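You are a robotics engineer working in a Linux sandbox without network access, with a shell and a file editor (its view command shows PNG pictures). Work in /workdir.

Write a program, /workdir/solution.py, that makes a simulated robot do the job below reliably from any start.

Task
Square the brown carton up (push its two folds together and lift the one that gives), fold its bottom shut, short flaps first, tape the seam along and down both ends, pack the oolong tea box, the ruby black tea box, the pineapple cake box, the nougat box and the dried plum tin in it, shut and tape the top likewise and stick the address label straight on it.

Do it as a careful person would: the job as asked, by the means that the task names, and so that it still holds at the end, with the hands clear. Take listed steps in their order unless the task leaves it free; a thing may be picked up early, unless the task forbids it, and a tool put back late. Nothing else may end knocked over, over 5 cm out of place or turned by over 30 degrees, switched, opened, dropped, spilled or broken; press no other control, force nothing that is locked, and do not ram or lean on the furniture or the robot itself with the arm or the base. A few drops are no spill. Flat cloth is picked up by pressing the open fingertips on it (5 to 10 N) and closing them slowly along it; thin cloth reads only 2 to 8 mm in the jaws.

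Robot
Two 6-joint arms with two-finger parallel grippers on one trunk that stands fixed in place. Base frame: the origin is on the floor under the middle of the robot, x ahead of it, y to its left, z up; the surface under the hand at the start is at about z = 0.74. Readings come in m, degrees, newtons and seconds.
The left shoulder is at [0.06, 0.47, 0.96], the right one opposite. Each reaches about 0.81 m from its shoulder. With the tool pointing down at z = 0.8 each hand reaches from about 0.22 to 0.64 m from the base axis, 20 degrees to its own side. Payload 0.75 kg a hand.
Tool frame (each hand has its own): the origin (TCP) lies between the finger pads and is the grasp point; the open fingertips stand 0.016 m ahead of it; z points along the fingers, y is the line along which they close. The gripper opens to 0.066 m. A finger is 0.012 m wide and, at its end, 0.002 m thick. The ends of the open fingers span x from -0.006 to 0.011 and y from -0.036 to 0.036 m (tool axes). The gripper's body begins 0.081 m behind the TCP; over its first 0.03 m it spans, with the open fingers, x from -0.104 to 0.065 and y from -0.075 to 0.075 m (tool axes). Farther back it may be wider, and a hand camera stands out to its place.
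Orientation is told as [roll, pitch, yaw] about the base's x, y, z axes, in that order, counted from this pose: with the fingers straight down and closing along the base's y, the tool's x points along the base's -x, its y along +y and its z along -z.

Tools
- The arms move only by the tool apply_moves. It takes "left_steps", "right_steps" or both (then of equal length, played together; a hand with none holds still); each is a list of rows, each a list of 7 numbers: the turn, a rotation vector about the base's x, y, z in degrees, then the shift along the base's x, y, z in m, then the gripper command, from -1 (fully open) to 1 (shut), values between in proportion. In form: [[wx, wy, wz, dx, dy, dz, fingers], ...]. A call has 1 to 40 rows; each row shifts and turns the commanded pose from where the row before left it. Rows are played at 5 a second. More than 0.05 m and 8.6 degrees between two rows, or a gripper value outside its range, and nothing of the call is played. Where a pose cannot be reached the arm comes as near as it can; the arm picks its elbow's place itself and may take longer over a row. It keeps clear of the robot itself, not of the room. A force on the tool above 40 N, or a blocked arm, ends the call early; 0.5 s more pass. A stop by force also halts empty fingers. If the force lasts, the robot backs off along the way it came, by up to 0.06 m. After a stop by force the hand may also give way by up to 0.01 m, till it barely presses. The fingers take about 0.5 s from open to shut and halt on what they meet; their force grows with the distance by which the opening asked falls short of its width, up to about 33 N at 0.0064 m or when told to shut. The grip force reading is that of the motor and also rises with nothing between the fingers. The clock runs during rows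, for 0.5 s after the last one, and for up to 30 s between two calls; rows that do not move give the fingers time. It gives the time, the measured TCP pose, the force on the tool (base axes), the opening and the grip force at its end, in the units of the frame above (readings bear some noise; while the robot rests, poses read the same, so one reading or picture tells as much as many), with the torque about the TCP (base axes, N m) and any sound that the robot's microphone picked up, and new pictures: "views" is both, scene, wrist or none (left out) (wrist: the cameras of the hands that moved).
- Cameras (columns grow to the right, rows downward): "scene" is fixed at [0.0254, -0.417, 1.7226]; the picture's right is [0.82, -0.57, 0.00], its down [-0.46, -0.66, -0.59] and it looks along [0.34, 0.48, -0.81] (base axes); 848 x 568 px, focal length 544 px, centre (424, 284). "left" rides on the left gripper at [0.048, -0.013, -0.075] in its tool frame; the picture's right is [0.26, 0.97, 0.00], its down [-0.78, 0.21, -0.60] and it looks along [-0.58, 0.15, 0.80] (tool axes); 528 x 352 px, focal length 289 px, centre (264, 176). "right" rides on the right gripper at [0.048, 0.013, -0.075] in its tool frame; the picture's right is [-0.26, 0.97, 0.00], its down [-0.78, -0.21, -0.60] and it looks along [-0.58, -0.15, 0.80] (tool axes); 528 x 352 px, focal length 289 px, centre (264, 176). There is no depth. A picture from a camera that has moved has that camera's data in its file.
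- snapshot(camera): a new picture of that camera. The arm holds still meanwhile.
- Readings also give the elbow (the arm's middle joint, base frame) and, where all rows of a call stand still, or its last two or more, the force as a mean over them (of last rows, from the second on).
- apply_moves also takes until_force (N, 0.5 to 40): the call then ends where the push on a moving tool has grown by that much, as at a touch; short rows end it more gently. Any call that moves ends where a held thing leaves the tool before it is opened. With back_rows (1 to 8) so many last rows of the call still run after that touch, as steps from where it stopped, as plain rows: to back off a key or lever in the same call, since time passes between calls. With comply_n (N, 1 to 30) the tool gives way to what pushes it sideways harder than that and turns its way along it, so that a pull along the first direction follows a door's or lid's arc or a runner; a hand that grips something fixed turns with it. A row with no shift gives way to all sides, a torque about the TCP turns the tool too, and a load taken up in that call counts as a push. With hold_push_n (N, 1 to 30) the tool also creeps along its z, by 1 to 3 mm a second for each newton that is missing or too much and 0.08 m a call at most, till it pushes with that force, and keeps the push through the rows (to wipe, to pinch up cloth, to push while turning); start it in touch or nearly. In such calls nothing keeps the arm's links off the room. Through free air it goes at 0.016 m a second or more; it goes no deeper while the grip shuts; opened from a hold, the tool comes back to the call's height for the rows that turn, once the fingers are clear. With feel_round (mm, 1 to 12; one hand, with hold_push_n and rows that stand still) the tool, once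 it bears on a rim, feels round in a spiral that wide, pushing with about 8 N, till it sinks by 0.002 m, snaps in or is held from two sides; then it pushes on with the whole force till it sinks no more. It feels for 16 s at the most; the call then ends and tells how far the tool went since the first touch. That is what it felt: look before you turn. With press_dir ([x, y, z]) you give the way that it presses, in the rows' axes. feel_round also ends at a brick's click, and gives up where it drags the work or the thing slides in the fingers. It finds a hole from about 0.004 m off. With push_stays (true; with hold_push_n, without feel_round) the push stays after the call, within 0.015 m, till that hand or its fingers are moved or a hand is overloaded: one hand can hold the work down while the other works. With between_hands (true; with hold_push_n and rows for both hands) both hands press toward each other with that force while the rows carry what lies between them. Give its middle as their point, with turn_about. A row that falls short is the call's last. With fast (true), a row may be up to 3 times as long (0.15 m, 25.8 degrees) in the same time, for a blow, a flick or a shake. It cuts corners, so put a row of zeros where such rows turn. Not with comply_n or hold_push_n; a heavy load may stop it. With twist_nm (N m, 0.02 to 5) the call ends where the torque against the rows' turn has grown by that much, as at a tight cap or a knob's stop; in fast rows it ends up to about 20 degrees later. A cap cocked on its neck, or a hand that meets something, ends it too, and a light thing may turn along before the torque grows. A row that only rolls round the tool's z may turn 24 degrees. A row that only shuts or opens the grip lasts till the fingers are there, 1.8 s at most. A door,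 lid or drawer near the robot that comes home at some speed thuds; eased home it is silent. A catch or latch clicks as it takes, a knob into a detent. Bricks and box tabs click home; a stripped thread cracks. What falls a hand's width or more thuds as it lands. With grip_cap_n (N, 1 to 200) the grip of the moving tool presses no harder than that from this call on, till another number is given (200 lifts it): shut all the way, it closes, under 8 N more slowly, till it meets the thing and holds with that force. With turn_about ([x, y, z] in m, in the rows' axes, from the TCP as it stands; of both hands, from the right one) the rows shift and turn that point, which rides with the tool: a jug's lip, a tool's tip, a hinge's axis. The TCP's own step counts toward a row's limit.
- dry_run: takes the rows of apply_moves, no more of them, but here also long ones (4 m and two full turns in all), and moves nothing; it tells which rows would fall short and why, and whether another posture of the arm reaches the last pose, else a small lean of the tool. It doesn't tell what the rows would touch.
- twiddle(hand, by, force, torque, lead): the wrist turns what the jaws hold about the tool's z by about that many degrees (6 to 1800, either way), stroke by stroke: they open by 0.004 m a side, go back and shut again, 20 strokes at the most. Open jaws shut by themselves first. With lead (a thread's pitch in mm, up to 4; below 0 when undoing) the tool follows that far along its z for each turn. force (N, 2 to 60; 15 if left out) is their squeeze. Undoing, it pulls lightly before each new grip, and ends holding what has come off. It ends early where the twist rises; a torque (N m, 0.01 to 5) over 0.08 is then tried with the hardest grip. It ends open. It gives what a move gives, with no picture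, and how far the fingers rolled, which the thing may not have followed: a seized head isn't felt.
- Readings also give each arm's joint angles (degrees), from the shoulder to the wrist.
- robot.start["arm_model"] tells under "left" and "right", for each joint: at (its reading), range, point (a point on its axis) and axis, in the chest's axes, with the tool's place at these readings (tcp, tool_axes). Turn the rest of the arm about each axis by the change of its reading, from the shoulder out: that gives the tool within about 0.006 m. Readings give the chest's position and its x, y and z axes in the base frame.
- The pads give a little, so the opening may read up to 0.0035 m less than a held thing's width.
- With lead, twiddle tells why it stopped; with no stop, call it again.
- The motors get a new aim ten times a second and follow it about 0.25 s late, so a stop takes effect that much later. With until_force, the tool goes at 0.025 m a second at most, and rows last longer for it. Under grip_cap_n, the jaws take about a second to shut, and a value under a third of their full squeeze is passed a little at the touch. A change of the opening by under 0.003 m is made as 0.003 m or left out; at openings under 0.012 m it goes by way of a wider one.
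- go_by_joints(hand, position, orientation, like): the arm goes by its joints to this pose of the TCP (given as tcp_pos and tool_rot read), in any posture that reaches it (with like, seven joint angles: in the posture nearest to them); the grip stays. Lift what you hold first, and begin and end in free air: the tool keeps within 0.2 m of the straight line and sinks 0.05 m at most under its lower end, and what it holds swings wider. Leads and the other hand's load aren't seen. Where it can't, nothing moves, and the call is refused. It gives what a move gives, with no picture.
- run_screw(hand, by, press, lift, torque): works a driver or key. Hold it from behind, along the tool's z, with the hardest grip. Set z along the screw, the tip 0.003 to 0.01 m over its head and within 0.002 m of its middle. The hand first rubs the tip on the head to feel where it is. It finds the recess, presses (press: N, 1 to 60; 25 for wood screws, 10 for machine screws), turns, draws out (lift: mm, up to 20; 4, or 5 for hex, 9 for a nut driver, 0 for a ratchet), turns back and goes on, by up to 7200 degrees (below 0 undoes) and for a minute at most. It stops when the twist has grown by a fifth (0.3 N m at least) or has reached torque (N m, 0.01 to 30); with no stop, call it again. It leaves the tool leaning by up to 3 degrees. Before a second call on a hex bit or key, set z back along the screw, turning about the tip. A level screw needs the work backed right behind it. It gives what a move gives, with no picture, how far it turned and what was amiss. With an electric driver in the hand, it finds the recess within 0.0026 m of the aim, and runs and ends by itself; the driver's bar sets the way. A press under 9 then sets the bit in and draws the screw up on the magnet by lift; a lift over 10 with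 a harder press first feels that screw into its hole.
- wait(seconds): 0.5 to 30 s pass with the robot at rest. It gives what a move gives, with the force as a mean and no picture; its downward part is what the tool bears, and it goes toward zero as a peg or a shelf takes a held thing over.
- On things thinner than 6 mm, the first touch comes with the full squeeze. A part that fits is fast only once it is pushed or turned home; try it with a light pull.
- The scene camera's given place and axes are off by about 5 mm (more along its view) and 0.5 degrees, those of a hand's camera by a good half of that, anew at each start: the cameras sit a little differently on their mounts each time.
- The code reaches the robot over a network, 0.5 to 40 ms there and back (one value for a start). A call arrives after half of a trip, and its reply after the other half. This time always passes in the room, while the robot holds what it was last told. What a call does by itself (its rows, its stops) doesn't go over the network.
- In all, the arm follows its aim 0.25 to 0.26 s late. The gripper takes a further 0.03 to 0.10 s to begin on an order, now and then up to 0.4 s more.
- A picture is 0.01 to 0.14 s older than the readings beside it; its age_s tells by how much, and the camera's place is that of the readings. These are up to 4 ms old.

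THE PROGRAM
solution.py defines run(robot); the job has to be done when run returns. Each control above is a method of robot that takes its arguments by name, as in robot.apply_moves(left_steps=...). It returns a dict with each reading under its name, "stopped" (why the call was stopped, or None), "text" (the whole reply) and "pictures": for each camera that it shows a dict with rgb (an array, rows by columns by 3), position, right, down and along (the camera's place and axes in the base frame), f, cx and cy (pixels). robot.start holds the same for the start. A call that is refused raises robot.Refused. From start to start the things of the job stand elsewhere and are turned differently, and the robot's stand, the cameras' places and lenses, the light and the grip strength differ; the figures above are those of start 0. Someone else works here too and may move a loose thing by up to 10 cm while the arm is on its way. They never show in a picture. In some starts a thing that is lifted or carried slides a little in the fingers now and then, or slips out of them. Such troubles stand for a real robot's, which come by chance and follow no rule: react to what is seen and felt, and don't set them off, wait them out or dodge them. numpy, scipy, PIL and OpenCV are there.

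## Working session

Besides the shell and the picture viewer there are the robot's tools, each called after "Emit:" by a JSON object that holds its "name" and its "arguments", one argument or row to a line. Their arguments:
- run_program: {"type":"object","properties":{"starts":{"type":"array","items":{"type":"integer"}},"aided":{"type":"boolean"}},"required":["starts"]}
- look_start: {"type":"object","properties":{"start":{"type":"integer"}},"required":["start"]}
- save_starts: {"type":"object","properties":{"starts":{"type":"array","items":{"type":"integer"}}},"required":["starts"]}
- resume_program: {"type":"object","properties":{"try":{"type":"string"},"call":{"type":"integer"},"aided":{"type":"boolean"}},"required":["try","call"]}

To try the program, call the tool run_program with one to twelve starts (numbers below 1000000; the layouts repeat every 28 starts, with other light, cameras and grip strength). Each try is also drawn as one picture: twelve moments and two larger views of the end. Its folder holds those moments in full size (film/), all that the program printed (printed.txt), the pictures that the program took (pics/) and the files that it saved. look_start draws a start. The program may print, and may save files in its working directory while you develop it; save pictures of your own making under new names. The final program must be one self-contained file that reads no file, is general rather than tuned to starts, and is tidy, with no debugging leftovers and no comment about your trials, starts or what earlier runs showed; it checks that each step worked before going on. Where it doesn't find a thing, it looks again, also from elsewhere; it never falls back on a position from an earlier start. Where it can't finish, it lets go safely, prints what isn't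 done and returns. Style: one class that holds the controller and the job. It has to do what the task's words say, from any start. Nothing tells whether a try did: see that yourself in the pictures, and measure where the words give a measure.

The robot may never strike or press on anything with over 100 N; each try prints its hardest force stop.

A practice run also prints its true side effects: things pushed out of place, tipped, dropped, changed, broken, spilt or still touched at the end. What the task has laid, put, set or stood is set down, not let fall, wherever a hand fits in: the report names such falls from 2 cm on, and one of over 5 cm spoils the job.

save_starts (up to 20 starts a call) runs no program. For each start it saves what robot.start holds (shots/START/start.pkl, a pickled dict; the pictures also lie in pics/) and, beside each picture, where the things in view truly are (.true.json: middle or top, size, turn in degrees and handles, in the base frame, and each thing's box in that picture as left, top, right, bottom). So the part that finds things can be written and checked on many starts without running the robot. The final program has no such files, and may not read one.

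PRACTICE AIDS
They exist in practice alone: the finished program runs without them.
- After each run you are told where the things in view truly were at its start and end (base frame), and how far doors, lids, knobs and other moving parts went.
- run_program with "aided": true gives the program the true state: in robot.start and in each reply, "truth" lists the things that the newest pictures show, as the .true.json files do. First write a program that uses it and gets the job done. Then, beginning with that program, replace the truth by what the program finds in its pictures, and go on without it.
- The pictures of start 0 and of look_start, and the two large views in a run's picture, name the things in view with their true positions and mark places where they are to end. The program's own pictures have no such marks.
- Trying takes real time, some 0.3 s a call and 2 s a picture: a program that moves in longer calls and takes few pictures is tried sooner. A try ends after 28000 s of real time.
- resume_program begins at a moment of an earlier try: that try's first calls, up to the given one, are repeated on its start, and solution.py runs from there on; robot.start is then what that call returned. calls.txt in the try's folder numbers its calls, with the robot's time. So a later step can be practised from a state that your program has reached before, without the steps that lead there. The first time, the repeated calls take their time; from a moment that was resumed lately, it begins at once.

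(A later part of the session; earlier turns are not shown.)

```bash
cd /workdir && cat src/a_head.py src/b_vision.py
```

```text
"""Erects a flat carton, tapes its bottom, packs it, tapes its top and labels it."""
import contextlib
import functools
import itertools
import re

import cv2
import numpy as np
from scipy import sparse
from scipy.optimize import least_squares
from scipy.spatial.transform import Rotation

HANDS = ("left", "right")
SIDE = {"left": 1, "right": -1}
X, Y, Z = np.eye(3)
TABLE = 0.74

# Arm: link lengths, joint ranges, and the lag of its soft joints (degrees).
UPPER_ARM = np.array([0.06, 0.0, 0.3])
FOREARM = 0.3
HAND = 0.1998
STRETCH = 0.597
LOW = np.array([-175.0, -104, 2, -175, -105, -175])
HIGH = np.array([175.0, 70, 178, 175, 126, 175])
FRICTION = np.array([0.22, 0.43, 0.50, 0.32, 0.25, 0.27])
FRICTION_PER_NM = np.array([0, 0.085, 0, 0, 0, 0])
SAG_PER_NM = np.array([0, 0.17, 0.09, 0.53, 0.47, 0])
YIELD_PER_NM = np.array([0.36, 0.36, 0.36, 0.8, 0.8, 0.8])
OPEN = 0.066

# Postures of the left arm (mirrored for the right one) that show each joint's error to its camera.
SURVEY = np.array([(15, -30, 145, -105, 45, -95), (-50, 5, 60, -20, 85, -70), (25, 15, 115, -75, 110, -5),
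                   (-55, -35, 145, 35, 25, -30), (20, 5, 140, -90, 105, 40), (-55, 5, 65, 30, 105, 55),
                   (25, 10, 110, -60, 90, 85), (-55, 0, 50, 30, 85, 145), (-50, -40, 140, 95, 45, 40),
                   (-45, 15, 55, -10, 80, -80)], float)
# How far the cameras' mounts (left, right, scene: degrees, m) and the joints' zeros (degrees) may be off.
SPREAD = np.r_[np.repeat([0.25, 0.003, 0.25, 0.003, 0.5, 0.006], 3), [1.2, 0.4, 0.5, 2.5, 1.5, 1.8] * 2]
REST = np.array([-5, -25, 115, 0, 90, -5], float)
MIRROR = np.array([-1, 1, 1, -1, 1, -1])

# Carton: half its inner length and width, its card, and the heights of its walls and flaps.
HALF_LENGTH, HALF_WIDTH, CARD, WALL, FLAP, LEG = 0.11, 0.075, 0.0035, 0.101, 0.075, 0.0755
FLAT = 2.0
END = HALF_LENGTH + CARD

# Tape gun, in its own frame: where its handle is held, and its nose on the table. Its roller's radius.
GRIP, NOSE, ROLLER = np.array([-0.2246, 0.0323, 0]), np.array([0.008, 0, -0.029]), 0.012
# How far it can tilt between the jaws (degrees), and how deep the roller is aimed into the card beyond that.
PLAY, PRESS = 6.5, 0.016
# Where the roller is aimed to press on the carton's shut face (height), and on its ends (distance from its middle).
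DECK, SIDING = ROLLER - PRESS, END + ROLLER - 0.011
# How far the laden wrist lets the roller stray sideways, per degree of the gun's slope.
FLEX = 0.0003

# The colour of the table, by which each camera is balanced.
TABLE_COLOUR = np.array([163, 190, 167])
# Ranges of hue, saturation and brightness.
COLOURS = {"card": (20, 43, 0.24, 0.7, 0.14, 1), "red": (-12, 13, 0.4, 1, 0.14, 1), "pink": (-50, 6, 0.14, 0.38, 0.35, 1),
           "green": (75, 175, 0.2, 1, 0.2, 0.56), "yellow": (35, 62, 0.55, 1, 0.25, 1), "blue": (200, 245, 0.25, 1, 0.2, 1),
           "scarlet": (-12, 13, 0.28, 1, 0.14, 1), "maroon": (-14, 12, 0.4, 1, 0.04, 1), "amber": (17, 38, 0.6, 1, 0.25, 1),
           "white": (0, 360, 0, 0.09, 0.58, 1), "table": (80, 185, 0.085, 0.28, 0.4, 1)}
# The goods: colour, length, width, height, and place in the carton.
GOODS = {"oolong tea box": ("green", (0.09, 0.052, 0.038), (0.043, -0.056)),
         "ruby black tea box": ("red", (0.09, 0.052, 0.038), (0.043, 0.054)),
         "pineapple cake box": ("yellow", (0.068, 0.052, 0.034), (-0.042, -0.07)),
         "nougat box": ("pink", (0.068, 0.052, 0.034), (-0.042, 0.006)),
         "dried plum tin": ("blue", (0.055, 0.055, 0.038), (-0.04, 0.075))}
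# The height of the board that they stand on, and how far above that they are carried.
BOARD, CARRY = TABLE + 0.007, 0.18


class Trouble(Exception):
    """A step did not work out."""


class Doubt(Trouble):
    """A step's result is not confirmed, but the job can go on without it."""


def vec(*values):
    return np.array(values, float)


def unit(v):
    v = np.asarray(v, float)
    return v / np.linalg.norm(v, axis=-1, keepdims=True)


def sin(degrees):
    return np.sin(np.radians(degrees))


def cos(degrees):
    return np.cos(np.radians(degrees))


def wrap(degrees, period=360):
    return (degrees + period / 2) % period - period / 2


def pose(position=(0, 0, 0), axes=None):
    T = np.eye(4)
    T[:3, 3] = position
    if axes is not None:
        T[:3, :3] = axes
    return T


def shift(x=0.0, y=0.0, z=0.0):
    return pose((x, y, z))


def turn(axis, degrees):
    x, y, z = axis
    K = np.array([[0, -z, y], [z, 0, -x], [-y, x, 0]])
    return pose(axes=np.eye(3) + sin(degrees) * K + (1 - cos(degrees)) * K @ K)


def turn_about(point, axis, degrees):
    return pose(point) @ turn(axis, degrees) @ pose(-np.asarray(point))


def inverse(T):
    return pose(-T[:3, :3].T @ T[:3, 3], T[:3, :3].T)


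def apply(T, points):
    return np.asarray(points, float) @ T[:3, :3].T + T[:3, 3]


def yaw_of(T):
    return np.degrees(np.arctan2(T[1, 0], T[0, 0]))


def difference(A, B):
    """Turn (rotation vector, degrees) and shift that lead from pose A to pose B."""
    rotation = Rotation.from_matrix(B[:3, :3] @ A[:3, :3].T).as_rotvec(degrees=True)
    return np.r_[rotation, B[:3, 3] - A[:3, 3]]


def advanced(A, step):
    return pose(A[:3, 3] + step[3:], Rotation.from_rotvec(step[:3], degrees=True).as_matrix() @ A[:3, :3])


def tool(point, along, camera, depth=0.0):
    """Hand pose with the fingers pointing `along`, the camera's side toward `camera`,
    and the point `depth` ahead of the TCP at `point`."""
    z = unit(along)
    y = unit(np.cross(z, camera))
    return pose(np.asarray(point) - depth * z, np.column_stack([np.cross(y, z), y, z]))


def tip(point, along, camera, press=None):
    """Hand pose with the fingers' end at `point`, or with its leading edge there when moving along `press`."""
    T = tool(point, along, camera, 0.016) @ shift(x=-0.0025)
    return T if press is None else pose(-0.0085 * abs(T[:3, 0] @ press) * press) @ T


def bearing(azimuth, pitch):
    """The direction at this azimuth, pitched down."""
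    return vec(cos(azimuth) * cos(pitch), sin(azimuth) * cos(pitch), -sin(pitch))


DOWN = tool((0, 0, 0), -Z, -X)


def links(hand, q):
    """TCP pose, and each joint's axis and a point on it."""
    shoulder = shift(0.06, 0.47 * SIDE[hand], 0.96) @ turn(Z, q[0])
    elbow = shoulder @ turn(Y, q[1]) @ pose(UPPER_ARM) @ turn(Y, q[2])
    wrist = elbow @ shift(z=FOREARM) @ turn(Z, q[3])
    tcp = wrist @ turn(Y, q[4]) @ turn(Z, q[5]) @ shift(z=HAND)
    axes = np.array([Z, shoulder[:3, 1], shoulder[:3, 1], elbow[:3, 2], wrist[:3, 1], tcp[:3, 2]])
    return tcp, axes, np.array([T[:3, 3] for T in (shoulder, shoulder, elbow, wrist, wrist, wrist)])


def forward(hand, q):
    return links(hand, q)[0]


def mirrored(hand, q):
    """The hand's joint angles that match these of the left one."""
    return q if hand == "left" else q * MIRROR


def postures(hand, T):
    """The two wrist postures for a TCP pose, and how much nearer it is than full stretch."""
    w = T[:3, 3] - HAND * T[:3, 2] - (0.06, 0.47 * SIDE[hand], 0.96)
    upper = np.linalg.norm(UPPER_ARM)
    crank = np.degrees(np.arctan2(UPPER_ARM[0], UPPER_ARM[2]))
    bend = np.degrees(np.arccos(np.clip((w @ w - upper ** 2 - FOREARM ** 2) / (2 * upper * FOREARM), -1, 1)))
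    lift = np.degrees(np.arctan2(np.hypot(w[0], w[1]), w[2])
                      - np.arctan2(FOREARM * sin(bend), upper + FOREARM * cos(bend)))
    arm = [np.degrees(np.arctan2(w[1], w[0])), lift - crank, bend + crank]
    M = inverse(turn(Z, arm[0]) @ turn(Y, lift + bend)) @ T
    a, b, c = np.degrees([np.arctan2(M[1, 2], M[0, 2]), np.arccos(np.clip(M[2, 2], -1, 1)),
                          np.arctan2(M[2, 1], -M[2, 0])])
    return [vec(*arm, a, b, c), vec(*arm, wrap(a + 180), -b, wrap(c + 180))], STRETCH - np.linalg.norm(w)


def follow(hand, q, path):
    """Joint angles along closely spaced poses, and the least room that the joints keep (degrees)."""
    angles, room = [], 90.0
    for T in path:
        options, slack = postures(hand, T)
        q = min((q + wrap(o - q) for o in options), key=lambda o: np.abs(o - q).sum())
        room = min(room, (q - LOW).min(), (HIGH - q).min(), slack * 1000)
        angles.append(q)
    return angles, room


def subdivide(start, goals, step=0.02, angle=5.0):
    path = []
    for goal in goals:
        d = difference(start, goal)
        n = int(max(np.linalg.norm(d[:3]) / angle, np.linalg.norm(d[3:]) / step)) + 1
        path += [advanced(start, d * k / n) for k in range(1, n + 1)]
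        start = goal
    return path


def over_ledge(T):
    """How far (mm) the hand and its wrist keep from the ledge that carries the arms."""
    corners = apply(T, [(x, y, -0.1) for x in (-0.022, 0.022) for y in (-0.075, 0.075)])[:, ::2]
    wrist = np.linalg.norm(np.maximum(apply(T, -HAND * Z)[::2] - (0.14, 0.8), 0))
    return 1000 * min((corners - (0.19, 0.823)).max(1).min(), wrist - 0.072)


def room_along(hand, q, path):
    """The least room along a path from the angles q. A straight wrist and the ledge count as limits, too."""
    path = subdivide(forward(hand, q), path)
    angles, room = follow(hand, q, path)
    return min(room, np.abs(np.array(angles)[:, 4]).min() - 6, *map(over_ledge, path))


def best_posture(hand, path):
    """The posture at the path's first pose that keeps the most room along the path, and that room."""
    return max(((q, room_along(hand, q, path)) for q in postures(hand, path[0])[0]), key=lambda pair: pair[1])


def easiest(hand, options, path_for, q=None):
    """The first of the options whose path leaves the arm ample room, or else the one that leaves the most.
    The arm starts from the angles q, or else in the posture that suits the path."""
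    def room(path):
        return best_posture(hand, path)[1] if q is None else room_along(hand, q, path)

    return max(options, key=lambda option: min(room(path_for(option)), 12))


def gravity_torques(hand, q):
    tcp, axes, points = links(hand, q)
    masses = [(1, (points[1] + points[2]) / 2, 0.8), (2, (points[2] + points[3]) / 2, 0.8),
              (4, apply(tcp, (0, 0, -0.16)), 0.4), (5, apply(tcp, (-0.012, 0, -0.105)), 0.6)]
    return sum((np.cross(at - points, -9.8 * kg * Z) * axes).sum(1) * (np.arange(6) <= last)
               for last, at, kg in masses)


# ---------------------------------------------------------------------- cameras
# A view is a dict: rgb, pose (camera to base), f and centre (pixels).


def camera_pose(picture):
    axes = np.column_stack([picture["right"], picture["down"], picture["along"]])
    return pose(picture["position"], Rotation.from_matrix(axes).as_matrix())


def project(view, points):
    """Pixels of points, and their depth."""
    local = apply(inverse(view["pose"]), points)
    return view["centre"] + view["f"] * local[..., :2] / np.maximum(local[..., 2:], 0.01), local[..., 2]


def sight(view, pixels):
    """Directions in which pixels look."""
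    flat = (np.asarray(pixels, float) - view["centre"]) / view["f"]
    return unit(np.concatenate([flat, np.ones_like(flat[..., :1])], -1) @ view["pose"][:3, :3].T)


def feature_tracks(views):
    """Features seen in three or more views: each sighting's view, feature and pixel."""
    sift, pixels, marks = cv2.SIFT_create(1500, contrastThreshold=0.02), [], []
    for view in views:
        lit = cv2.dilate(view["rgb"].max(2), np.ones((9, 9))) > 90
        keys, found = sift.detectAndCompute(cv2.cvtColor(view["rgb"], cv2.COLOR_RGB2GRAY), np.uint8(lit))
        pixels.append(np.array([key.pt for key in keys]) - 0.25)
        marks.append(np.sqrt(found / found.sum(1, keepdims=True)))
    first, pairs = np.cumsum([0] + [len(p) for p in pixels]), []
    for i, j in itertools.combinations(range(len(views)), 2):
        likeness = marks[i] @ marks[j].T
        a, b = np.arange(len(likeness)), likeness.argmax(1)
        second, best = np.partition(likeness, -2, 1)[:, -2:].T
        across = unit(np.cross(sight(views[i], pixels[i]), views[j]["pose"][:3, 3] - views[i]["pose"][:3, 3]))
        keep = ((likeness.argmax(0)[b] == a) & (1 - best < 0.6 * (1 - second))
                & (np.abs((across * sight(views[j], pixels[j][b])).sum(1)) < 0.2)
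                & (np.linalg.norm(pixels[i] - pixels[j][b], axis=1) > 6))
        a, b = a[keep], b[keep]
        if len(a) >= 12:
            flat = [(pixels[k][n] - views[k]["centre"]) / views[k]["f"] for k, n in ((i, a), (j, b))]
            agree = cv2.findEssentialMat(*flat, np.eye(3), cv2.RANSAC, 0.999, 0.0035)[1]
            if agree is not None and agree.sum() >= 12:
                pairs.append(np.c_[first[i] + a, first[j] + b][agree.ravel() > 0])
    if not pairs:
        raise Trouble("the cameras find nothing to calibrate on")
    pairs = np.concatenate(pairs)
    graph = sparse.coo_matrix((np.ones(len(pairs)), tuple(pairs.T)), shape=(first[-1], first[-1]))
    feature = sparse.csgraph.connected_components(graph, directed=False)[1]
    keep = np.bincount(feature)[feature] >= 3
    seen_in = np.repeat(np.arange(len(views)), np.diff(first))
    return seen_in[keep], np.unique(feature[keep], return_inverse=True)[1], np.concatenate(pixels)[keep]


def bundle(views, cameras, spread):
    """Bundle adjustment of the errors (zero, give or take `spread`) that `cameras` turns into the views' poses."""
    seen_in, feature, pixels = feature_tracks(views)
    f = np.array([view["f"] for view in views])[seen_in, None]
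    flat = (pixels - np.array([view["centre"] for view in views])[seen_in]) / f
    n, errors = len(views), np.zeros(len(spread))
    per_feature = sparse.csr_matrix((np.ones(len(feature)), (feature, np.arange(len(feature)))))
    play = np.tile([0.08, 0.08, 0.08, 0.0006, 0.0006, 0.0006], n)
    wobble, poses = np.zeros(6 * n), cameras(errors)
    basis = np.array([np.concatenate([difference(a, b) for a, b in zip(poses, cameras(0.1 * step))])
                      for step in np.diag(spread)]).T / 0.1
    basis = np.c_[basis, np.diag(play)]
    for scale in (30, 30, 20, 15, 10, 7, 5, 3, 2, 1.5, 1, 1, 0.8, 0.8, 0.8, 0.8):
        poses = np.array([advanced(T, w) for T, w in zip(cameras(errors), wobble.reshape(n, 6))])[seen_in]
        axes, eyes = poses[:, :3, :3], poses[:, :3, 3]
        if scale == 30:
            rays = unit(np.einsum("nij,nj->ni", axes, np.c_[flat, np.ones(len(flat))]))
            off = np.eye(3) - rays[:, :, None] * rays[:, None, :]
            points = np.linalg.solve((per_feature @ off.reshape(-1, 9)).reshape(-1, 3, 3) + 1e-6 * np.eye(3),
                                     (per_feature @ np.einsum("nij,nj->ni", off, eyes))[..., None])[..., 0]
        offset = points[feature] - eyes
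        local = np.einsum("nji,nj->ni", axes, offset)
        depth = np.maximum(local[:, 2:], 0.05)
        miss = (local[:, :2] / depth - flat) * f
        weight = (local[:, 2:] > 0.15) / scale / (1 + (miss ** 2).sum(1, keepdims=True) / scale ** 2)
        by_point = axes.transpose(0, 2, 1)[:, :2] - (local[:, :2] / depth)[:, :, None] * axes[:, None, :, 2]
        by_point *= (weight * f / depth)[:, :, None]
        by_view = np.zeros((len(feature), 2, n, 6))
        by_view[np.arange(len(feature)), :, seen_in] = np.dstack(
            [np.radians(np.cross(by_point, offset[:, None])), -by_point])
        rows = np.dstack([by_view.reshape(-1, 2, 6 * n), (weight * miss)[:, :, None]])
        mixed = (per_feature @ (by_point.transpose(0, 2, 1) @ rows).reshape(len(rows), -1)).reshape(len(points), 3, -1)
        own = (per_feature @ (by_point.transpose(0, 2, 1) @ by_point).reshape(-1, 9)).reshape(-1, 3, 3)
        solved = np.linalg.solve(own + np.eye(3) * (10 + 1e-5 * np.einsum("nii->n", own))[:, None, None], mixed)
        normal = np.tensordot(rows, rows, ((0, 1), (0, 1))) - np.tensordot(mixed, solved, ((0, 1), (0, 1)))
        step = -np.linalg.solve(basis.T @ normal[:-1, :-1] @ basis + np.eye(basis.shape[1]),
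                                basis.T @ normal[:-1, -1] + np.r_[errors / spread, wobble / play])
        points -= solved @ np.r_[basis @ step, 1]
        errors, wobble = errors + spread * step[:len(spread)], wobble + play * step[len(spread):]
    return errors
```

```bash
cd /workdir && cat src/b_wfit.py src/c_ctl.py
```

```text
def hsv_of(view):
    smooth = cv2.GaussianBlur(np.float32(view["rgb"]) / 255, (0, 0), 0.6)
    return cv2.split(cv2.cvtColor(smooth, cv2.COLOR_RGB2HSV))


def evidence(view, colours):
    """Per pixel: 1 for one of these colours, -1 for another, 0 where the dark robot may be in the way."""
    h, s, v = hsv_of(view)
    result = np.float32((v < 0.12) | (v < 0.42) & (s < 0.25)) - 1
    for name in colours:
        h0, h1, s0, s1, v0, v1 = COLOURS[name]
        result[((h - h0) % 360 <= h1 - h0) & (s >= s0) & (s <= s1) & (v >= v0) & (v <= v1)] = 1
    if colours[0] in ("white", "table"):
        result[result == 0] = -0.6
    return result


def balance(views):
    """The gains that take the cast and the exposure out of a camera's pictures."""
    table = np.concatenate([view["rgb"][evidence(view, ["table"]) > 0] for view in views])
    return TABLE_COLOUR / np.median(table, 0) if len(table) > 5000 else np.ones(3)


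def balanced(rgb, gains):
    return np.uint8(np.clip(rgb * gains, 0, 255 * min(gains.min(), 1)))


def outlines(view, parts):
    """Pixels of the convex parts' corners, and for each part the corners that make its outline."""
    pixels = np.float32(project(view, np.concatenate(parts))[0].clip(-3000, 3000))
    ends = np.cumsum([len(part) for part in parts])
    return pixels, [end - len(part) + cv2.convexHull(pixels[end - len(part):end], returnPoints=False)[:, 0]
                    for part, end in zip(parts, ends)]


def silhouette(view, parts, shrink=1):
    pixels, hulls = outlines(view, parts)
    mask = np.zeros(np.array(view["rgb"].shape[:2]) // shrink, np.uint8)
    for hull in hulls:
        cv2.fillConvexPoly(mask, np.int32(((pixels[hull] + 0.5) / shrink - 0.5) * 16), 1, cv2.LINE_8, 4)
    return mask


def sample(image, pixels):
    return cv2.remap(image, np.float32(pixels), None, cv2.INTER_LINEAR, borderValue=0)


def edge_misses(view, image, shapes, reach):
    """How far out the seen edge lies along the outline of shapes[0] (nan: none there), and how far out
    each further shape moves that outline. Hidden stretches are left out."""
    pixels, hulls = outlines(view, shapes[0])
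    a, b = np.concatenate(hulls), np.concatenate([np.roll(hull, -1) for hull in hulls])
    counts = np.int32(np.linalg.norm(pixels[b] - pixels[a], axis=1).clip(0, 600) / 4 + 0.5)
    t = np.concatenate([(np.arange(n) + 0.5) / max(n, 1) for n in counts])[:, None]
    a, b = np.repeat(a, counts), np.repeat(b, counts)
    if not len(a):
        return np.zeros(0), np.zeros((0, len(shapes) - 1))
    at, out = pixels[a] * (1 - t) + pixels[b] * t, unit(pixels[b] - pixels[a])[:, ::-1] * (1, -1)
    steps = np.arange(-reach - 2.5, reach + 2.6, 0.5)
    lines = at[:, None] + steps[:, None] * out[:, None]
    profile, model = sample(image, lines), sample(np.float32(silhouette(view, shapes[0])), lines)
    free = np.where(steps > 0, np.cumsum((model > 0.5) & (steps > 1.7), 1) == 0, True)
    rise = np.cumsum(profile * free, 1)
    step = 2 * rise[:, 5:-5] - rise[:, :-10] - rise[:, 10:]
    best = (step + 0.1 * rise[:, 5:-5] - 0.02 * np.abs(steps[5:-5])).argmax(1)
    n = np.arange(len(best))
    miss = steps[5 + best] + 0.25 * (rise[n, best + 10] - rise[n, best] + 1)
    miss[step[n, best] < 5.5] = np.nan
    middle = len(steps) // 2
    keep = free[:, middle + 5] & ((np.abs(profile[:, [middle - 5, middle + 5]]).min(1) > 0.5) | np.isfinite(miss))
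    moved = np.array([project(view, np.concatenate(shape))[0] - pixels for shape in shapes[1:]])
    return miss[keep], ((moved[:, a] * (1 - t) + moved[:, b] * t) * out).sum(2).T[keep]


def fit(views, colours, shape, guess, spread, search=True):
    """The values, about guess +- spread, with which the convex parts shape(values) best cover these colours.
    Also returns the share of the outline that lies on an edge, and the values' uncertainty."""
    guess, spread = np.array(guess, float), np.array(spread, float)
    images = [evidence(view, colours) for view in views]
    z = np.zeros(len(guess))
    if search:
        small = [cv2.resize(image, None, fx=0.25, fy=0.25, interpolation=cv2.INTER_AREA) for image in images]
        random, width = np.random.default_rng(0), np.full(len(z), 0.6)

        def cover(candidate):
            parts = shape(guess + spread * candidate)
            return sum((image + 0.5 * (image < 0) * -image)[silhouette(view, parts, 4) > 0].sum()
                       * (np.linalg.norm(parts[0][0] - view["pose"][:3, 3]) / view["f"])
                       for view, image in zip(views, small))

        best = z[None]
        for n in (400, 150, 100, 100):
            best = np.r_[best, best[random.integers(len(best), size=n)] + width * random.normal(size=(n, len(z)))]
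            best = best.clip(-1.3, 1.3)
            best = best[np.argsort([-cover(candidate) for candidate in best])[:6]]
            width = width * 0.45
        z = best[0]
    for reach in (14, 14, 10, 10, 7, 5, 4, 3, 3):
        shapes = [shape(guess + spread * (z + 0.01 * step)) for step in np.eye(len(z) + 1, len(z), -1)]
        miss, moves = map(np.concatenate, zip(*(edge_misses(*pair, shapes, reach) for pair in zip(views, images))))
        found = np.isfinite(miss)
        miss, moves = miss[found], moves[found] * 100
        step = np.zeros(len(z))
        for scale in (reach / 2, reach / 3, reach / 4):
            weight = 0.2 / scale / (1 + ((miss - moves @ step) / scale) ** 2) ** 2
            covariance = np.linalg.inv(moves.T * weight @ moves + np.eye(len(z)))
            step = covariance @ (moves.T * weight @ miss - z)
        z = z + step
    share = (np.abs(miss - moves @ step) < 1.5).sum() / (len(found) + 10)
    return guess + spread * z, share, spread * np.sqrt(np.diag(covariance))


def rim(length, width):
    """Points round a box's or, where length and width are the same, a tin's outline, and the way out at each."""
    if length == width:
        out = np.array([bearing(a, 0) for a in range(0, 360, 9)])
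        return out * length / 2, out
    out = np.repeat([X, Y, -X, -Y], 10, 0)
    return (out + np.tile(np.linspace(-0.9, 0.9, 10), 4)[:, None] * np.cross(Z, out)) * (length / 2, width / 2, 0), out


def match(views, colour, size, spread):
    """The x, y, turn and z, within the spread, of the foot of a printed box or tin: where its colour lies and its
    edges fall on the pictures' edges. A view counts as far as neither robot nor carton hides the thing, and one
    view tells no z. Also returns how well colour and edges agree."""
    outline, out = rim(*size[:2])
    top, random = size[2] * Z, np.random.default_rng(0)
    images = [(np.float32(own), np.float32(own | (evidence(view, ["card"]) < 0)), np.log(np.float32(view["rgb"]) + 40))
              for view in views for own in [evidence(view, [colour]) > 0]]

    def seen(view, image, places, points, border=cv2.BORDER_REPLICATE):
        flat = places[:, :1] + 1j * places[:, 1:2] + np.exp(1j * np.radians(places[:, 2:3])) * (points[:, 0] + 1j * points[:, 1])
        pixels = project(view, np.dstack([flat.real, flat.imag, places[:, 3:] + points[:, 2]]))[0]
        return cv2.remap(image, np.float32(pixels), None, cv2.INTER_LINEAR, borderMode=border)

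    def scores(view, own, clear, light, places, step):
        eye = apply(inverse(placed(*places[0])), view["pose"][:3, 3])
        facing, gap = ((eye - outline) * out).sum(1) > 0, max(step, 1.1 * np.linalg.norm(eye) / view["f"])
        inside = np.r_[0.85 * outline + top, 0.5 * outline[::2] + top, outline[facing] + top / 2]
        around = outline + 0.008 * out + ~facing[:, None] * top
        line, way = np.r_[outline + top, outline[facing]], gap * np.r_[out, out[facing]]
        inner, outer = (seen(view, light, places, line + side * way) for side in (-1, 1))
        lit = np.minimum(inner.max(2), outer.max(2)) > np.log(80)
        return (seen(view, own, places, inside).mean(1) - seen(view, own, places, around).mean(1),
                np.where(lit, np.tanh(np.linalg.norm(inner - outer, axis=2) / 0.45), 0.3).mean(1),
                np.clip(2 * seen(view, clear, places, inside[::3], cv2.BORDER_CONSTANT).mean(1) - 0.4, 0.02, 1))

    best, witnesses = np.zeros((1, 4)), 0
    for count, width, step, weight in ((8000, (*spread, 0), 0.004, 0.7), (4000, (0.018, 0.018, 20, 0), 0.0025, 1),
                                       (2000, (0.004, 0.004, 5, 0.005), 0.0015, 2), (800, (0.0015, 0.0015, 1.5, 0.002), 0.001, 2)):
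        steps = width * random.uniform(-1, 1, (count, 4)) * (1, 1, 1, witnesses > 1.4)
        places = np.r_[best, best[random.integers(len(best), size=count)] + steps]
        tint, edges, sight = np.swapaxes([scores(view, *image, places, step) for view, image in zip(views, images)], 0, 1)
        tint, edges = np.average(tint, 0, sight), np.average(edges, 0, sight)
        order = np.argsort(-tint - weight * edges)
        best, witnesses = places[order[:count // 200]], sight[:, order[0]].sum()
    return best[0], tint[order[0]], edges[order[0]]


# ---------------------------------------------------------------------- the things' shapes


def block(xs, ys, zs):
    return np.array(list(itertools.product(xs, ys, zs)), float)


def drum(x, y, radius, zs):
    return np.array([(x + radius * cos(a), y + radius * sin(a), z) for a in range(0, 360, 20) for z in zs])


def placed(x, y, yaw, z=0.0):
    return shift(x, y, z) @ turn(Z, yaw)


def corners(skew):
    """The carton's inner corners about its middle: the ends of the front, left, back and right wall."""
    x, y = HALF_WIDTH * sin(skew), HALF_WIDTH * cos(skew)
    return vec((-x, y - HALF_LENGTH, 0), (-x, y + HALF_LENGTH, 0), (x, HALF_LENGTH - y, 0), (x, -HALF_LENGTH - y, 0))


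def carton(skew, upper, legs):
    """The standing carton about its foot. upper: its upper flaps' angles; legs: it stands on its lower flaps."""
    ring, top = corners(skew), (LEG if legs else 0.0) + WALL
    parts = []
    for a, b, angle in zip(ring, np.roll(ring, -1, 0), upper):
        along = unit(b - a)
        out = vec(-along[1], along[0], 0)
        up, face = cos(angle) * Z - sin(angle) * out, cos(angle) * out + sin(angle) * Z
        parts.append(np.array([end + CARD * t * out + z * Z for end in (a, b) for t in (0, 1) for z in (0, top)]))
        parts.append(np.array([end + top * Z + CARD / 2 * out + r * up + CARD * t * face
                               for end in (a + 0.002 * along, b - 0.002 * along) for t in (-0.5, 0.5) for r in (0, FLAP)]))
    return parts


def lying(x, y, yaw, skew):
    """The frame of the carton's foot while it lies on its front wall, whose middle is at x, y."""
    return placed(x, y, yaw) @ shift(LEG + WALL / 2, -HALF_WIDTH * cos(skew),
                                     TABLE + CARD + HALF_WIDTH * sin(skew)) @ turn(Y, -90)


def moved(T, parts):
    return [apply(T, part) for part in parts]


def gun(T, roll=True):
    """The tape gun's red handle, and its amber roll or only that roll's red hub.
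    Its frame: on the roller, x toward the nose, y toward the roll."""
    disc = drum(-0.1025, 0.0602, 0.0535, (-0.024, 0.024)) if roll else drum(-0.1025, 0.0602, 0.037, (0.024,))
    handle = [block((a - 0.29, -0.1633), (0.022 + b, 0.0426 - b), (c - 0.0143, 0.0143 - c)) for a, b, c in 0.003 * (1 - np.eye(3))]
    return moved(T, [np.concatenate(handle), disc])


def label(T):
    return moved(T, [block((-0.057, 0.057), (-0.038, 0.038), (0,))])


class Job:
    """The controller and the job. Poses are true ones; the joints' zero errors are taken out here."""

    def __init__(self, robot):
        self.robot = robot
        self.reading = robot.start
        self.zero = {hand: np.zeros(6) for hand in HANDS}
        self.trim = {hand: np.zeros(6) for hand in HANDS}
        self.heading = {hand: np.zeros(6) for hand in HANDS}
        self.opening = {hand: OPEN for hand in HANDS}
        self.sent = {hand: self.read_pose(hand) for hand in HANDS}
        self.plan = {hand: self.joints(hand) for hand in HANDS}
        self.mount, self.gains, self.heard = {}, {}, []
        self.load, self.origin, self.label_place = dict.fromkeys(HANDS), {}, None
        self.legs = self.bent = self.tacked = self.gun_used = False

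    # ------------------------------------------------------------------ motion

    def call(self, name, **arguments):
        try:
            reply = getattr(self.robot, name)(**arguments)
        except self.robot.Refused as refusal:
            raise Trouble(str(refusal)) from refusal
        if "time_s" in reply:
            self.reading = reply
            self.heard += re.findall(r"\w+", "".join(re.findall(r"heard:(.*)", reply["text"])))
        return reply

    @staticmethod
    def joint_signs(hand):
        return MIRROR if hand == "left" else np.ones(6)

    def read_pose(self, hand):
        rotation = Rotation.from_euler("xyz", self.reading[hand + "_tool_rot"], degrees=True)
        return pose(self.reading[hand + "_tcp_pos"], rotation.as_matrix() @ DOWN[:3, :3])

    def joints(self, hand):
        rough = np.delete(self.reading[hand + "_joint angles"], 2) * self.joint_signs(hand)
        fine = follow(hand, rough, [self.read_pose(hand)])[0][0]
        return (fine if np.abs(fine - rough).max() < 1 else rough) + self.zero[hand]

    def where(self, hand):
        return forward(hand, self.joints(hand))

    def aim(self, hand):
        return forward(hand, self.plan[hand])

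    def lag(self, hand):
        return self.where(hand)[:3, 3] - self.aim(hand)[:3, 3]

    def width(self, hand):
        return self.reading[hand + "_gripper_width"]

    def command(self, hand, q, previous):
        """The pose to ask for so that the soft, rubbing joints come to rest at the angles q."""
        moving = np.abs(q - previous) > 0.01
        self.heading[hand] = np.where(moving, np.sign(q - previous), self.heading[hand])
        torque = gravity_torques(hand, q)
        lead = self.heading[hand] * (FRICTION + FRICTION_PER_NM * np.abs(torque)) - SAG_PER_NM * torque
        return forward(hand, q - self.zero[hand] + lead + self.trim[hand])

    def pressing(self, hand, T, force):
        """The pose to go to so that the fingers' end, held back at T, presses with this force."""
        q = follow(hand, self.plan[hand], subdivide(self.aim(hand), [T]))[0][-1]
        _, axes, points = links(hand, q)
        return forward(hand, q + YIELD_PER_NM * (np.cross(axes, apply(T, 0.016 * Z) - points) @ force))

    def move(self, left=None, right=None, speed=0.12, spin=30.0, dwell=0, **options):
        """Takes the hands through their poses in step."""
        goals = {hand: [g] if isinstance(g, np.ndarray) else list(g)
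                 for hand, g in zip(HANDS, (left, right)) if g is not None}
        paths = {hand: [self.aim(hand)] for hand in goals}
        for leg in range(max(map(len, goals.values()))):
            starts = {hand: path[-1] for hand, path in paths.items()}
            steps = {hand: difference(starts[hand], g[min(leg, len(g) - 1)]) for hand, g in goals.items()}
            seconds = max(max(np.linalg.norm(s[:3]) / spin, np.linalg.norm(s[3:]) / speed) for s in steps.values())
            n = int(5 * seconds) + 1
            for hand, path in paths.items():
                path += [advanced(starts[hand], steps[hand] * k / n) for k in range(1, n + 1)]
        angles = {}
        for hand, path in paths.items():
            angles[hand], room = follow(hand, self.plan[hand], path[1:])
            if room < -3:
                raise Trouble(f"the {hand} hand cannot reach")
            angles[hand] += angles[hand][-1:] * dwell
        self.play(angles, **options)

    def play(self, angles, **options):
        """Plays joint angles as rows, splitting what is too long for one row."""
        marks = {hand: [(self.sent[hand], self.plan[hand])] for hand in angles}
        for row in zip(*angles.values()):
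            row = {hand: (marks[hand][-1][1], q) for hand, q in zip(angles, row)}
            for part in np.linspace(0, 1, 2 + int(max(np.abs(b - a).max() for a, b in row.values()) / 12))[1:]:
                ends = {hand: a + part * (b - a) for hand, (a, b) in row.items()}
                starts = {hand: marks[hand][-1] for hand in row}
                steps = {hand: difference(starts[hand][0], self.command(hand, q, starts[hand][1]))
                         for hand, q in ends.items()}
                n = 1 + int(max(max(np.linalg.norm(s[:3]) / 8.4, np.linalg.norm(s[3:]) / 0.049) for s in steps.values()))
                for hand, q in ends.items():
                    marks[hand] += [(advanced(starts[hand][0], steps[hand] * k / n), q) for k in range(1, n + 1)]
        for first in range(0, len(next(iter(marks.values()))) - 1, 40):
            parts = {hand: m[first:first + 41] for hand, m in marks.items()}
            rows = {hand + "_steps": [[*difference(a[0], b[0]).tolist(), 1 - 2 * self.opening[hand] / OPEN]
                                      for a, b in zip(part, part[1:])] for hand, part in parts.items()}
            reply = self.call("apply_moves", **rows, **options)
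            for hand, part in parts.items():
                self.sent[hand], self.plan[hand] = part[-1]
                if f"({hand} hand): the held thing left" in (reply["stopped"] or ""):
                    self.load[hand] = None
            astray = [hand for hand in parts if np.abs(self.joints(hand) - self.plan[hand]).max() > 40
                      or f"{hand} hand out of reach" in reply["text"] and np.linalg.norm(self.lag(hand)) > 0.03]
            if reply["stopped"] or astray:
                for hand in parts:
                    self.sent[hand], self.plan[hand] = self.read_pose(hand), self.joints(hand)
                raise Trouble(reply["stopped"] or f"the {astray[0]} hand is out of reach")

    def settle(self, *hands, at=(0, 0, 0), within=0.002):
        """Trims the commands until this point of hands in free air rests where it is meant to."""
        for _ in range(3):
            off = [hand for hand in hands if np.linalg.norm(apply(self.where(hand), at) - apply(self.aim(hand), at)) > within]
            if not off:
                return
            for hand in off:
                error = np.clip(self.plan[hand] - self.joints(hand), -2, 2)
                lagging = (error * self.heading[hand] >= 0) | (np.abs(error) < 0.1)
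                self.trim[hand] = self.trim[hand] + np.where(lagging, error, 0.5 * error)
                self.heading[hand] = np.where(lagging, self.heading[hand], np.sign(error))
            self.play({hand: [self.plan[hand]] for hand in off})

    def descend(self, hand, T, depth):
        """Lowers the open fingers to T, and makes sure on the way, at this much short of it, that nothing is in their way."""
        self.move(**{hand: T @ shift(z=-depth)}, speed=0.05)
        if self.lag(hand)[2] > 0.008:
            raise Trouble("the fingers came down on something")
        self.move(**{hand: T}, speed=0.05)

    def touch_down(self, poses):
        """Lowers the fingers until they meet the table, about at these poses. Returns how much higher they meet it."""
        falling = poses
        for height in np.arange(0.008, -0.006, -0.0015):
            self.move(**{hand: shift(z=height) @ T for hand, T in falling.items()}, speed=0.04)
            falling = {hand: T for hand, T in falling.items() if self.reading[hand + "_force"][2] < 6}
            if not falling:
                break
        return {hand: self.where(hand)[2, 3] - T[2, 3] for hand, T in poses.items()}

    def jaws(self, left=None, right=None, **options):
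        openings = {hand: o for hand, o in zip(HANDS, (left, right)) if o is not None}
        self.opening.update(openings)
        self.play({hand: [self.plan[hand]] * 3 for hand in openings}, **options)

    def swing(self, hand, q):
        """Goes by the joints to the angles q."""
        self.trim[hand] = np.zeros(6)
        goal = self.command(hand, q, self.plan[hand])
        euler = Rotation.from_matrix(goal[:3, :3] @ DOWN[:3, :3].T).as_euler("xyz", degrees=True)
        self.call("go_by_joints", hand=hand, position=goal[:3, 3].tolist(), orientation=euler.tolist(),
                  like=np.insert(q * self.joint_signs(hand), 2, 0).tolist())
        self.sent[hand], self.plan[hand] = goal, q

    def glide(self, left=None, right=None, **options):
        """Takes the arms evenly to these joint angles (the right arm's are given as the left one's mirror image)."""
        goals = {hand: mirrored(hand, q) for hand, q in zip(HANDS, (left, right)) if q is not None}
        n = 2 + int(max(np.abs(q - self.plan[hand]).max() for hand, q in goals.items()) / 8)
        self.play({hand: [*np.linspace(self.plan[hand], q, n)[1:], q, q] for hand, q in goals.items()}, **options)

    def travel(self, left=None, right=None):
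        """Takes the hands through free air to their paths' first poses, in postures that suit the rest."""
        straight = {}
        for hand, path in zip(HANDS, (left, right)):
            if path is not None:
                q, most = best_posture(hand, path)
                if room_along(hand, self.plan[hand], path) > min(6, most - 1):
                    straight[hand] = path[0]
                    continue
                try:
                    self.swing(hand, q)
                except Trouble:
                    self.swing(hand, mirrored(hand, REST))
                    self.swing(hand, np.r_[mirrored(hand, REST)[:3], q[3:]])
                    self.glide(**{hand: mirrored(hand, q)})
        if straight:
            self.move(**straight, speed=0.2, spin=38)

    def park(self, *hands):
        self.travel(**{hand: [forward(hand, mirrored(hand, REST))] for hand in hands})

    def withdraw(self, hands=HANDS):
        """Lets go of the carton, lifts the hands with what they carry, and takes up their commands anew."""
        for hand in hands:
            with contextlib.suppress(Trouble):
                if not self.load[hand] and self.opening[hand] == 0 and self.width(hand) > 0.0008:
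                    self.jaws(**{hand: min(self.width(hand) + 0.012, OPEN)})
        for hand in hands:
            T, q = self.aim(hand), self.plan[hand]
            back = T if self.load[hand] or T[2, 2] < -0.8 else T @ shift(z=-0.05)
            rise = max(0.02, (1.12 if self.load[hand] == "tape gun" else 1.02) - back[2, 3])
            ways = [[start, pose(part * rise * Z - inward * bearing(q[0], 0)) @ start]
                    for part in (1, 0.7, 0.4) for inward in (0, 0.04, 0.08) for start in (back, T)]
            with contextlib.suppress(Trouble):
                self.move(**{hand: easiest(hand, ways, list, q)}, speed=0.08)
            with contextlib.suppress(Trouble):
                self.swing(hand, self.plan[hand] - (0, 3 + 130 * max(0, 1 - self.aim(hand)[2, 3]), 0, 0, 0, 0))

    # ------------------------------------------------------------------ seeing

    def view(self, camera):
        picture = self.call("snapshot", camera=camera)["pictures"][camera]
        if camera not in self.mount:
            carrier = self.read_pose(camera) if camera in HANDS else pose()
            self.mount[camera] = inverse(carrier) @ camera_pose(picture)
        view = dict(camera=camera, rgb=balanced(picture["rgb"], self.gains.get(camera, np.ones(3))), f=picture["f"],
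                    pose=self.mount[camera], centre=vec(picture["cx"], picture["cy"]) - 0.5)
        if camera in HANDS:
            view.update(joints=self.joints(camera), pose=self.where(camera) @ self.mount[camera])
        return view

    def survey(self):
        self.glide(REST, REST)
        views = []
        for k in range(len(SURVEY)):
            self.glide(SURVEY[k], SURVEY[k ^ 1])
            views += [self.view(hand) for hand in HANDS]
        self.glide(REST, REST)
        return views + [self.view("scene")]

    def calibrate(self, views):
        """Finds the joints' zero errors and the cameras' true places from pictures of the room."""
        def unpack(errors):
            parts = errors.reshape(5, 6)
            return (dict(zip(HANDS, parts[3:])),
                    {name: advanced(self.mount[name], e) for name, e in zip((*HANDS, "scene"), parts)})

        def cameras(errors):
            zero, mount = unpack(errors)
            return [forward(v["camera"], v["joints"] + zero[v["camera"]]) @ mount[v["camera"]]
                    if "joints" in v else mount["scene"] for v in views]

        errors = bundle(views, cameras, SPREAD)
        gains = {camera: balance([view for view in views if view["camera"] == camera]) for camera in self.mount}
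        for view, T in zip(views, cameras(errors)):
            view.update(pose=T, rgb=balanced(view["rgb"], gains[view["camera"]]))
        self.gains = {camera: self.gains.get(camera, 1) * gain for camera, gain in gains.items()}
        zero, self.mount = unpack(errors)
        for hand in HANDS:
            self.zero[hand], self.plan[hand] = self.zero[hand] + zero[hand], self.plan[hand] + zero[hand]

    def watching(self, hand, target, distance, pitch, swerve=0):
        """A pose from which the hand's camera sees the target clear of the fingers."""
        azimuth = np.degrees(np.arctan2(target[1] - 0.47 * SIDE[hand], target[0] - 0.06)) + swerve
        along, right = bearing(azimuth, pitch - 10), bearing(azimuth + 90, 0)
        camera = pose(target - distance * bearing(azimuth, pitch), np.column_stack([right, np.cross(along, right), along]))
        return camera @ inverse(self.mount[hand])

    def looks(self, target, hands=HANDS, distance=0.45):
        """Yields more and more views of the target, from ever new places. The right hand keeps out of the scene's view."""
        views = []
        for pitch, swerve, more in ((54, 0, 0), (64, 25, -0.03), (48, -25, 0.03)):
            poses = {}
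            for hand, back in itertools.product(hands, (2, 1, 0)):
                aside = swerve if hand == "left" else 25 - swerve
                path = [self.watching(hand, target, distance + more + 0.03 * back, pitch - 7 * back, aside)]
                if best_posture(hand, path)[1] > 3:
                    poses[hand] = path
            if poses:
                self.opening.update({hand: OPEN for hand in poses if not self.load[hand]})
                self.travel(**poses)
                self.jaws(**{hand: self.opening[hand] for hand in poses})
            views = views + [self.view(camera) for camera in (*poses, "scene")]
            yield views

    def locate(self, name, looks, colours, shape, guess, spread, within=0.003, least=0.5):
        """Fits the shape to views, taking further ones until it fits well and its first values are certain."""
        for more, views in enumerate(looks):
            for widen in (1, 2.5, 5)[:2 + more]:
                values, share, doubt = max((fit(views, colours, shape, guess, widen * np.array(spread), search)
                                            for search in (False, True)), key=lambda found: found[1])
                if share > least and doubt[:2].max() < within:
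                    return values
        raise Trouble(f"the {name} is not to be seen")

    def approach(self, place, hovering, see):
        """Hovers by a thing and looks again, until it lies where it was last seen. Returns its pose."""
        for _ in range(4):
            poses = hovering(place)
            self.move(**poses)
            self.settle(*poses)
            before, place = place, see([[self.view(camera) for camera in (*poses, "scene")]], place)
            if np.linalg.norm(difference(before, place)[3:]) < 0.008:
                return place
            self.move(**{hand: shift(z=0.03) @ T for hand, T in poses.items()})
        raise Trouble("the thing does not stay where it is seen")
```

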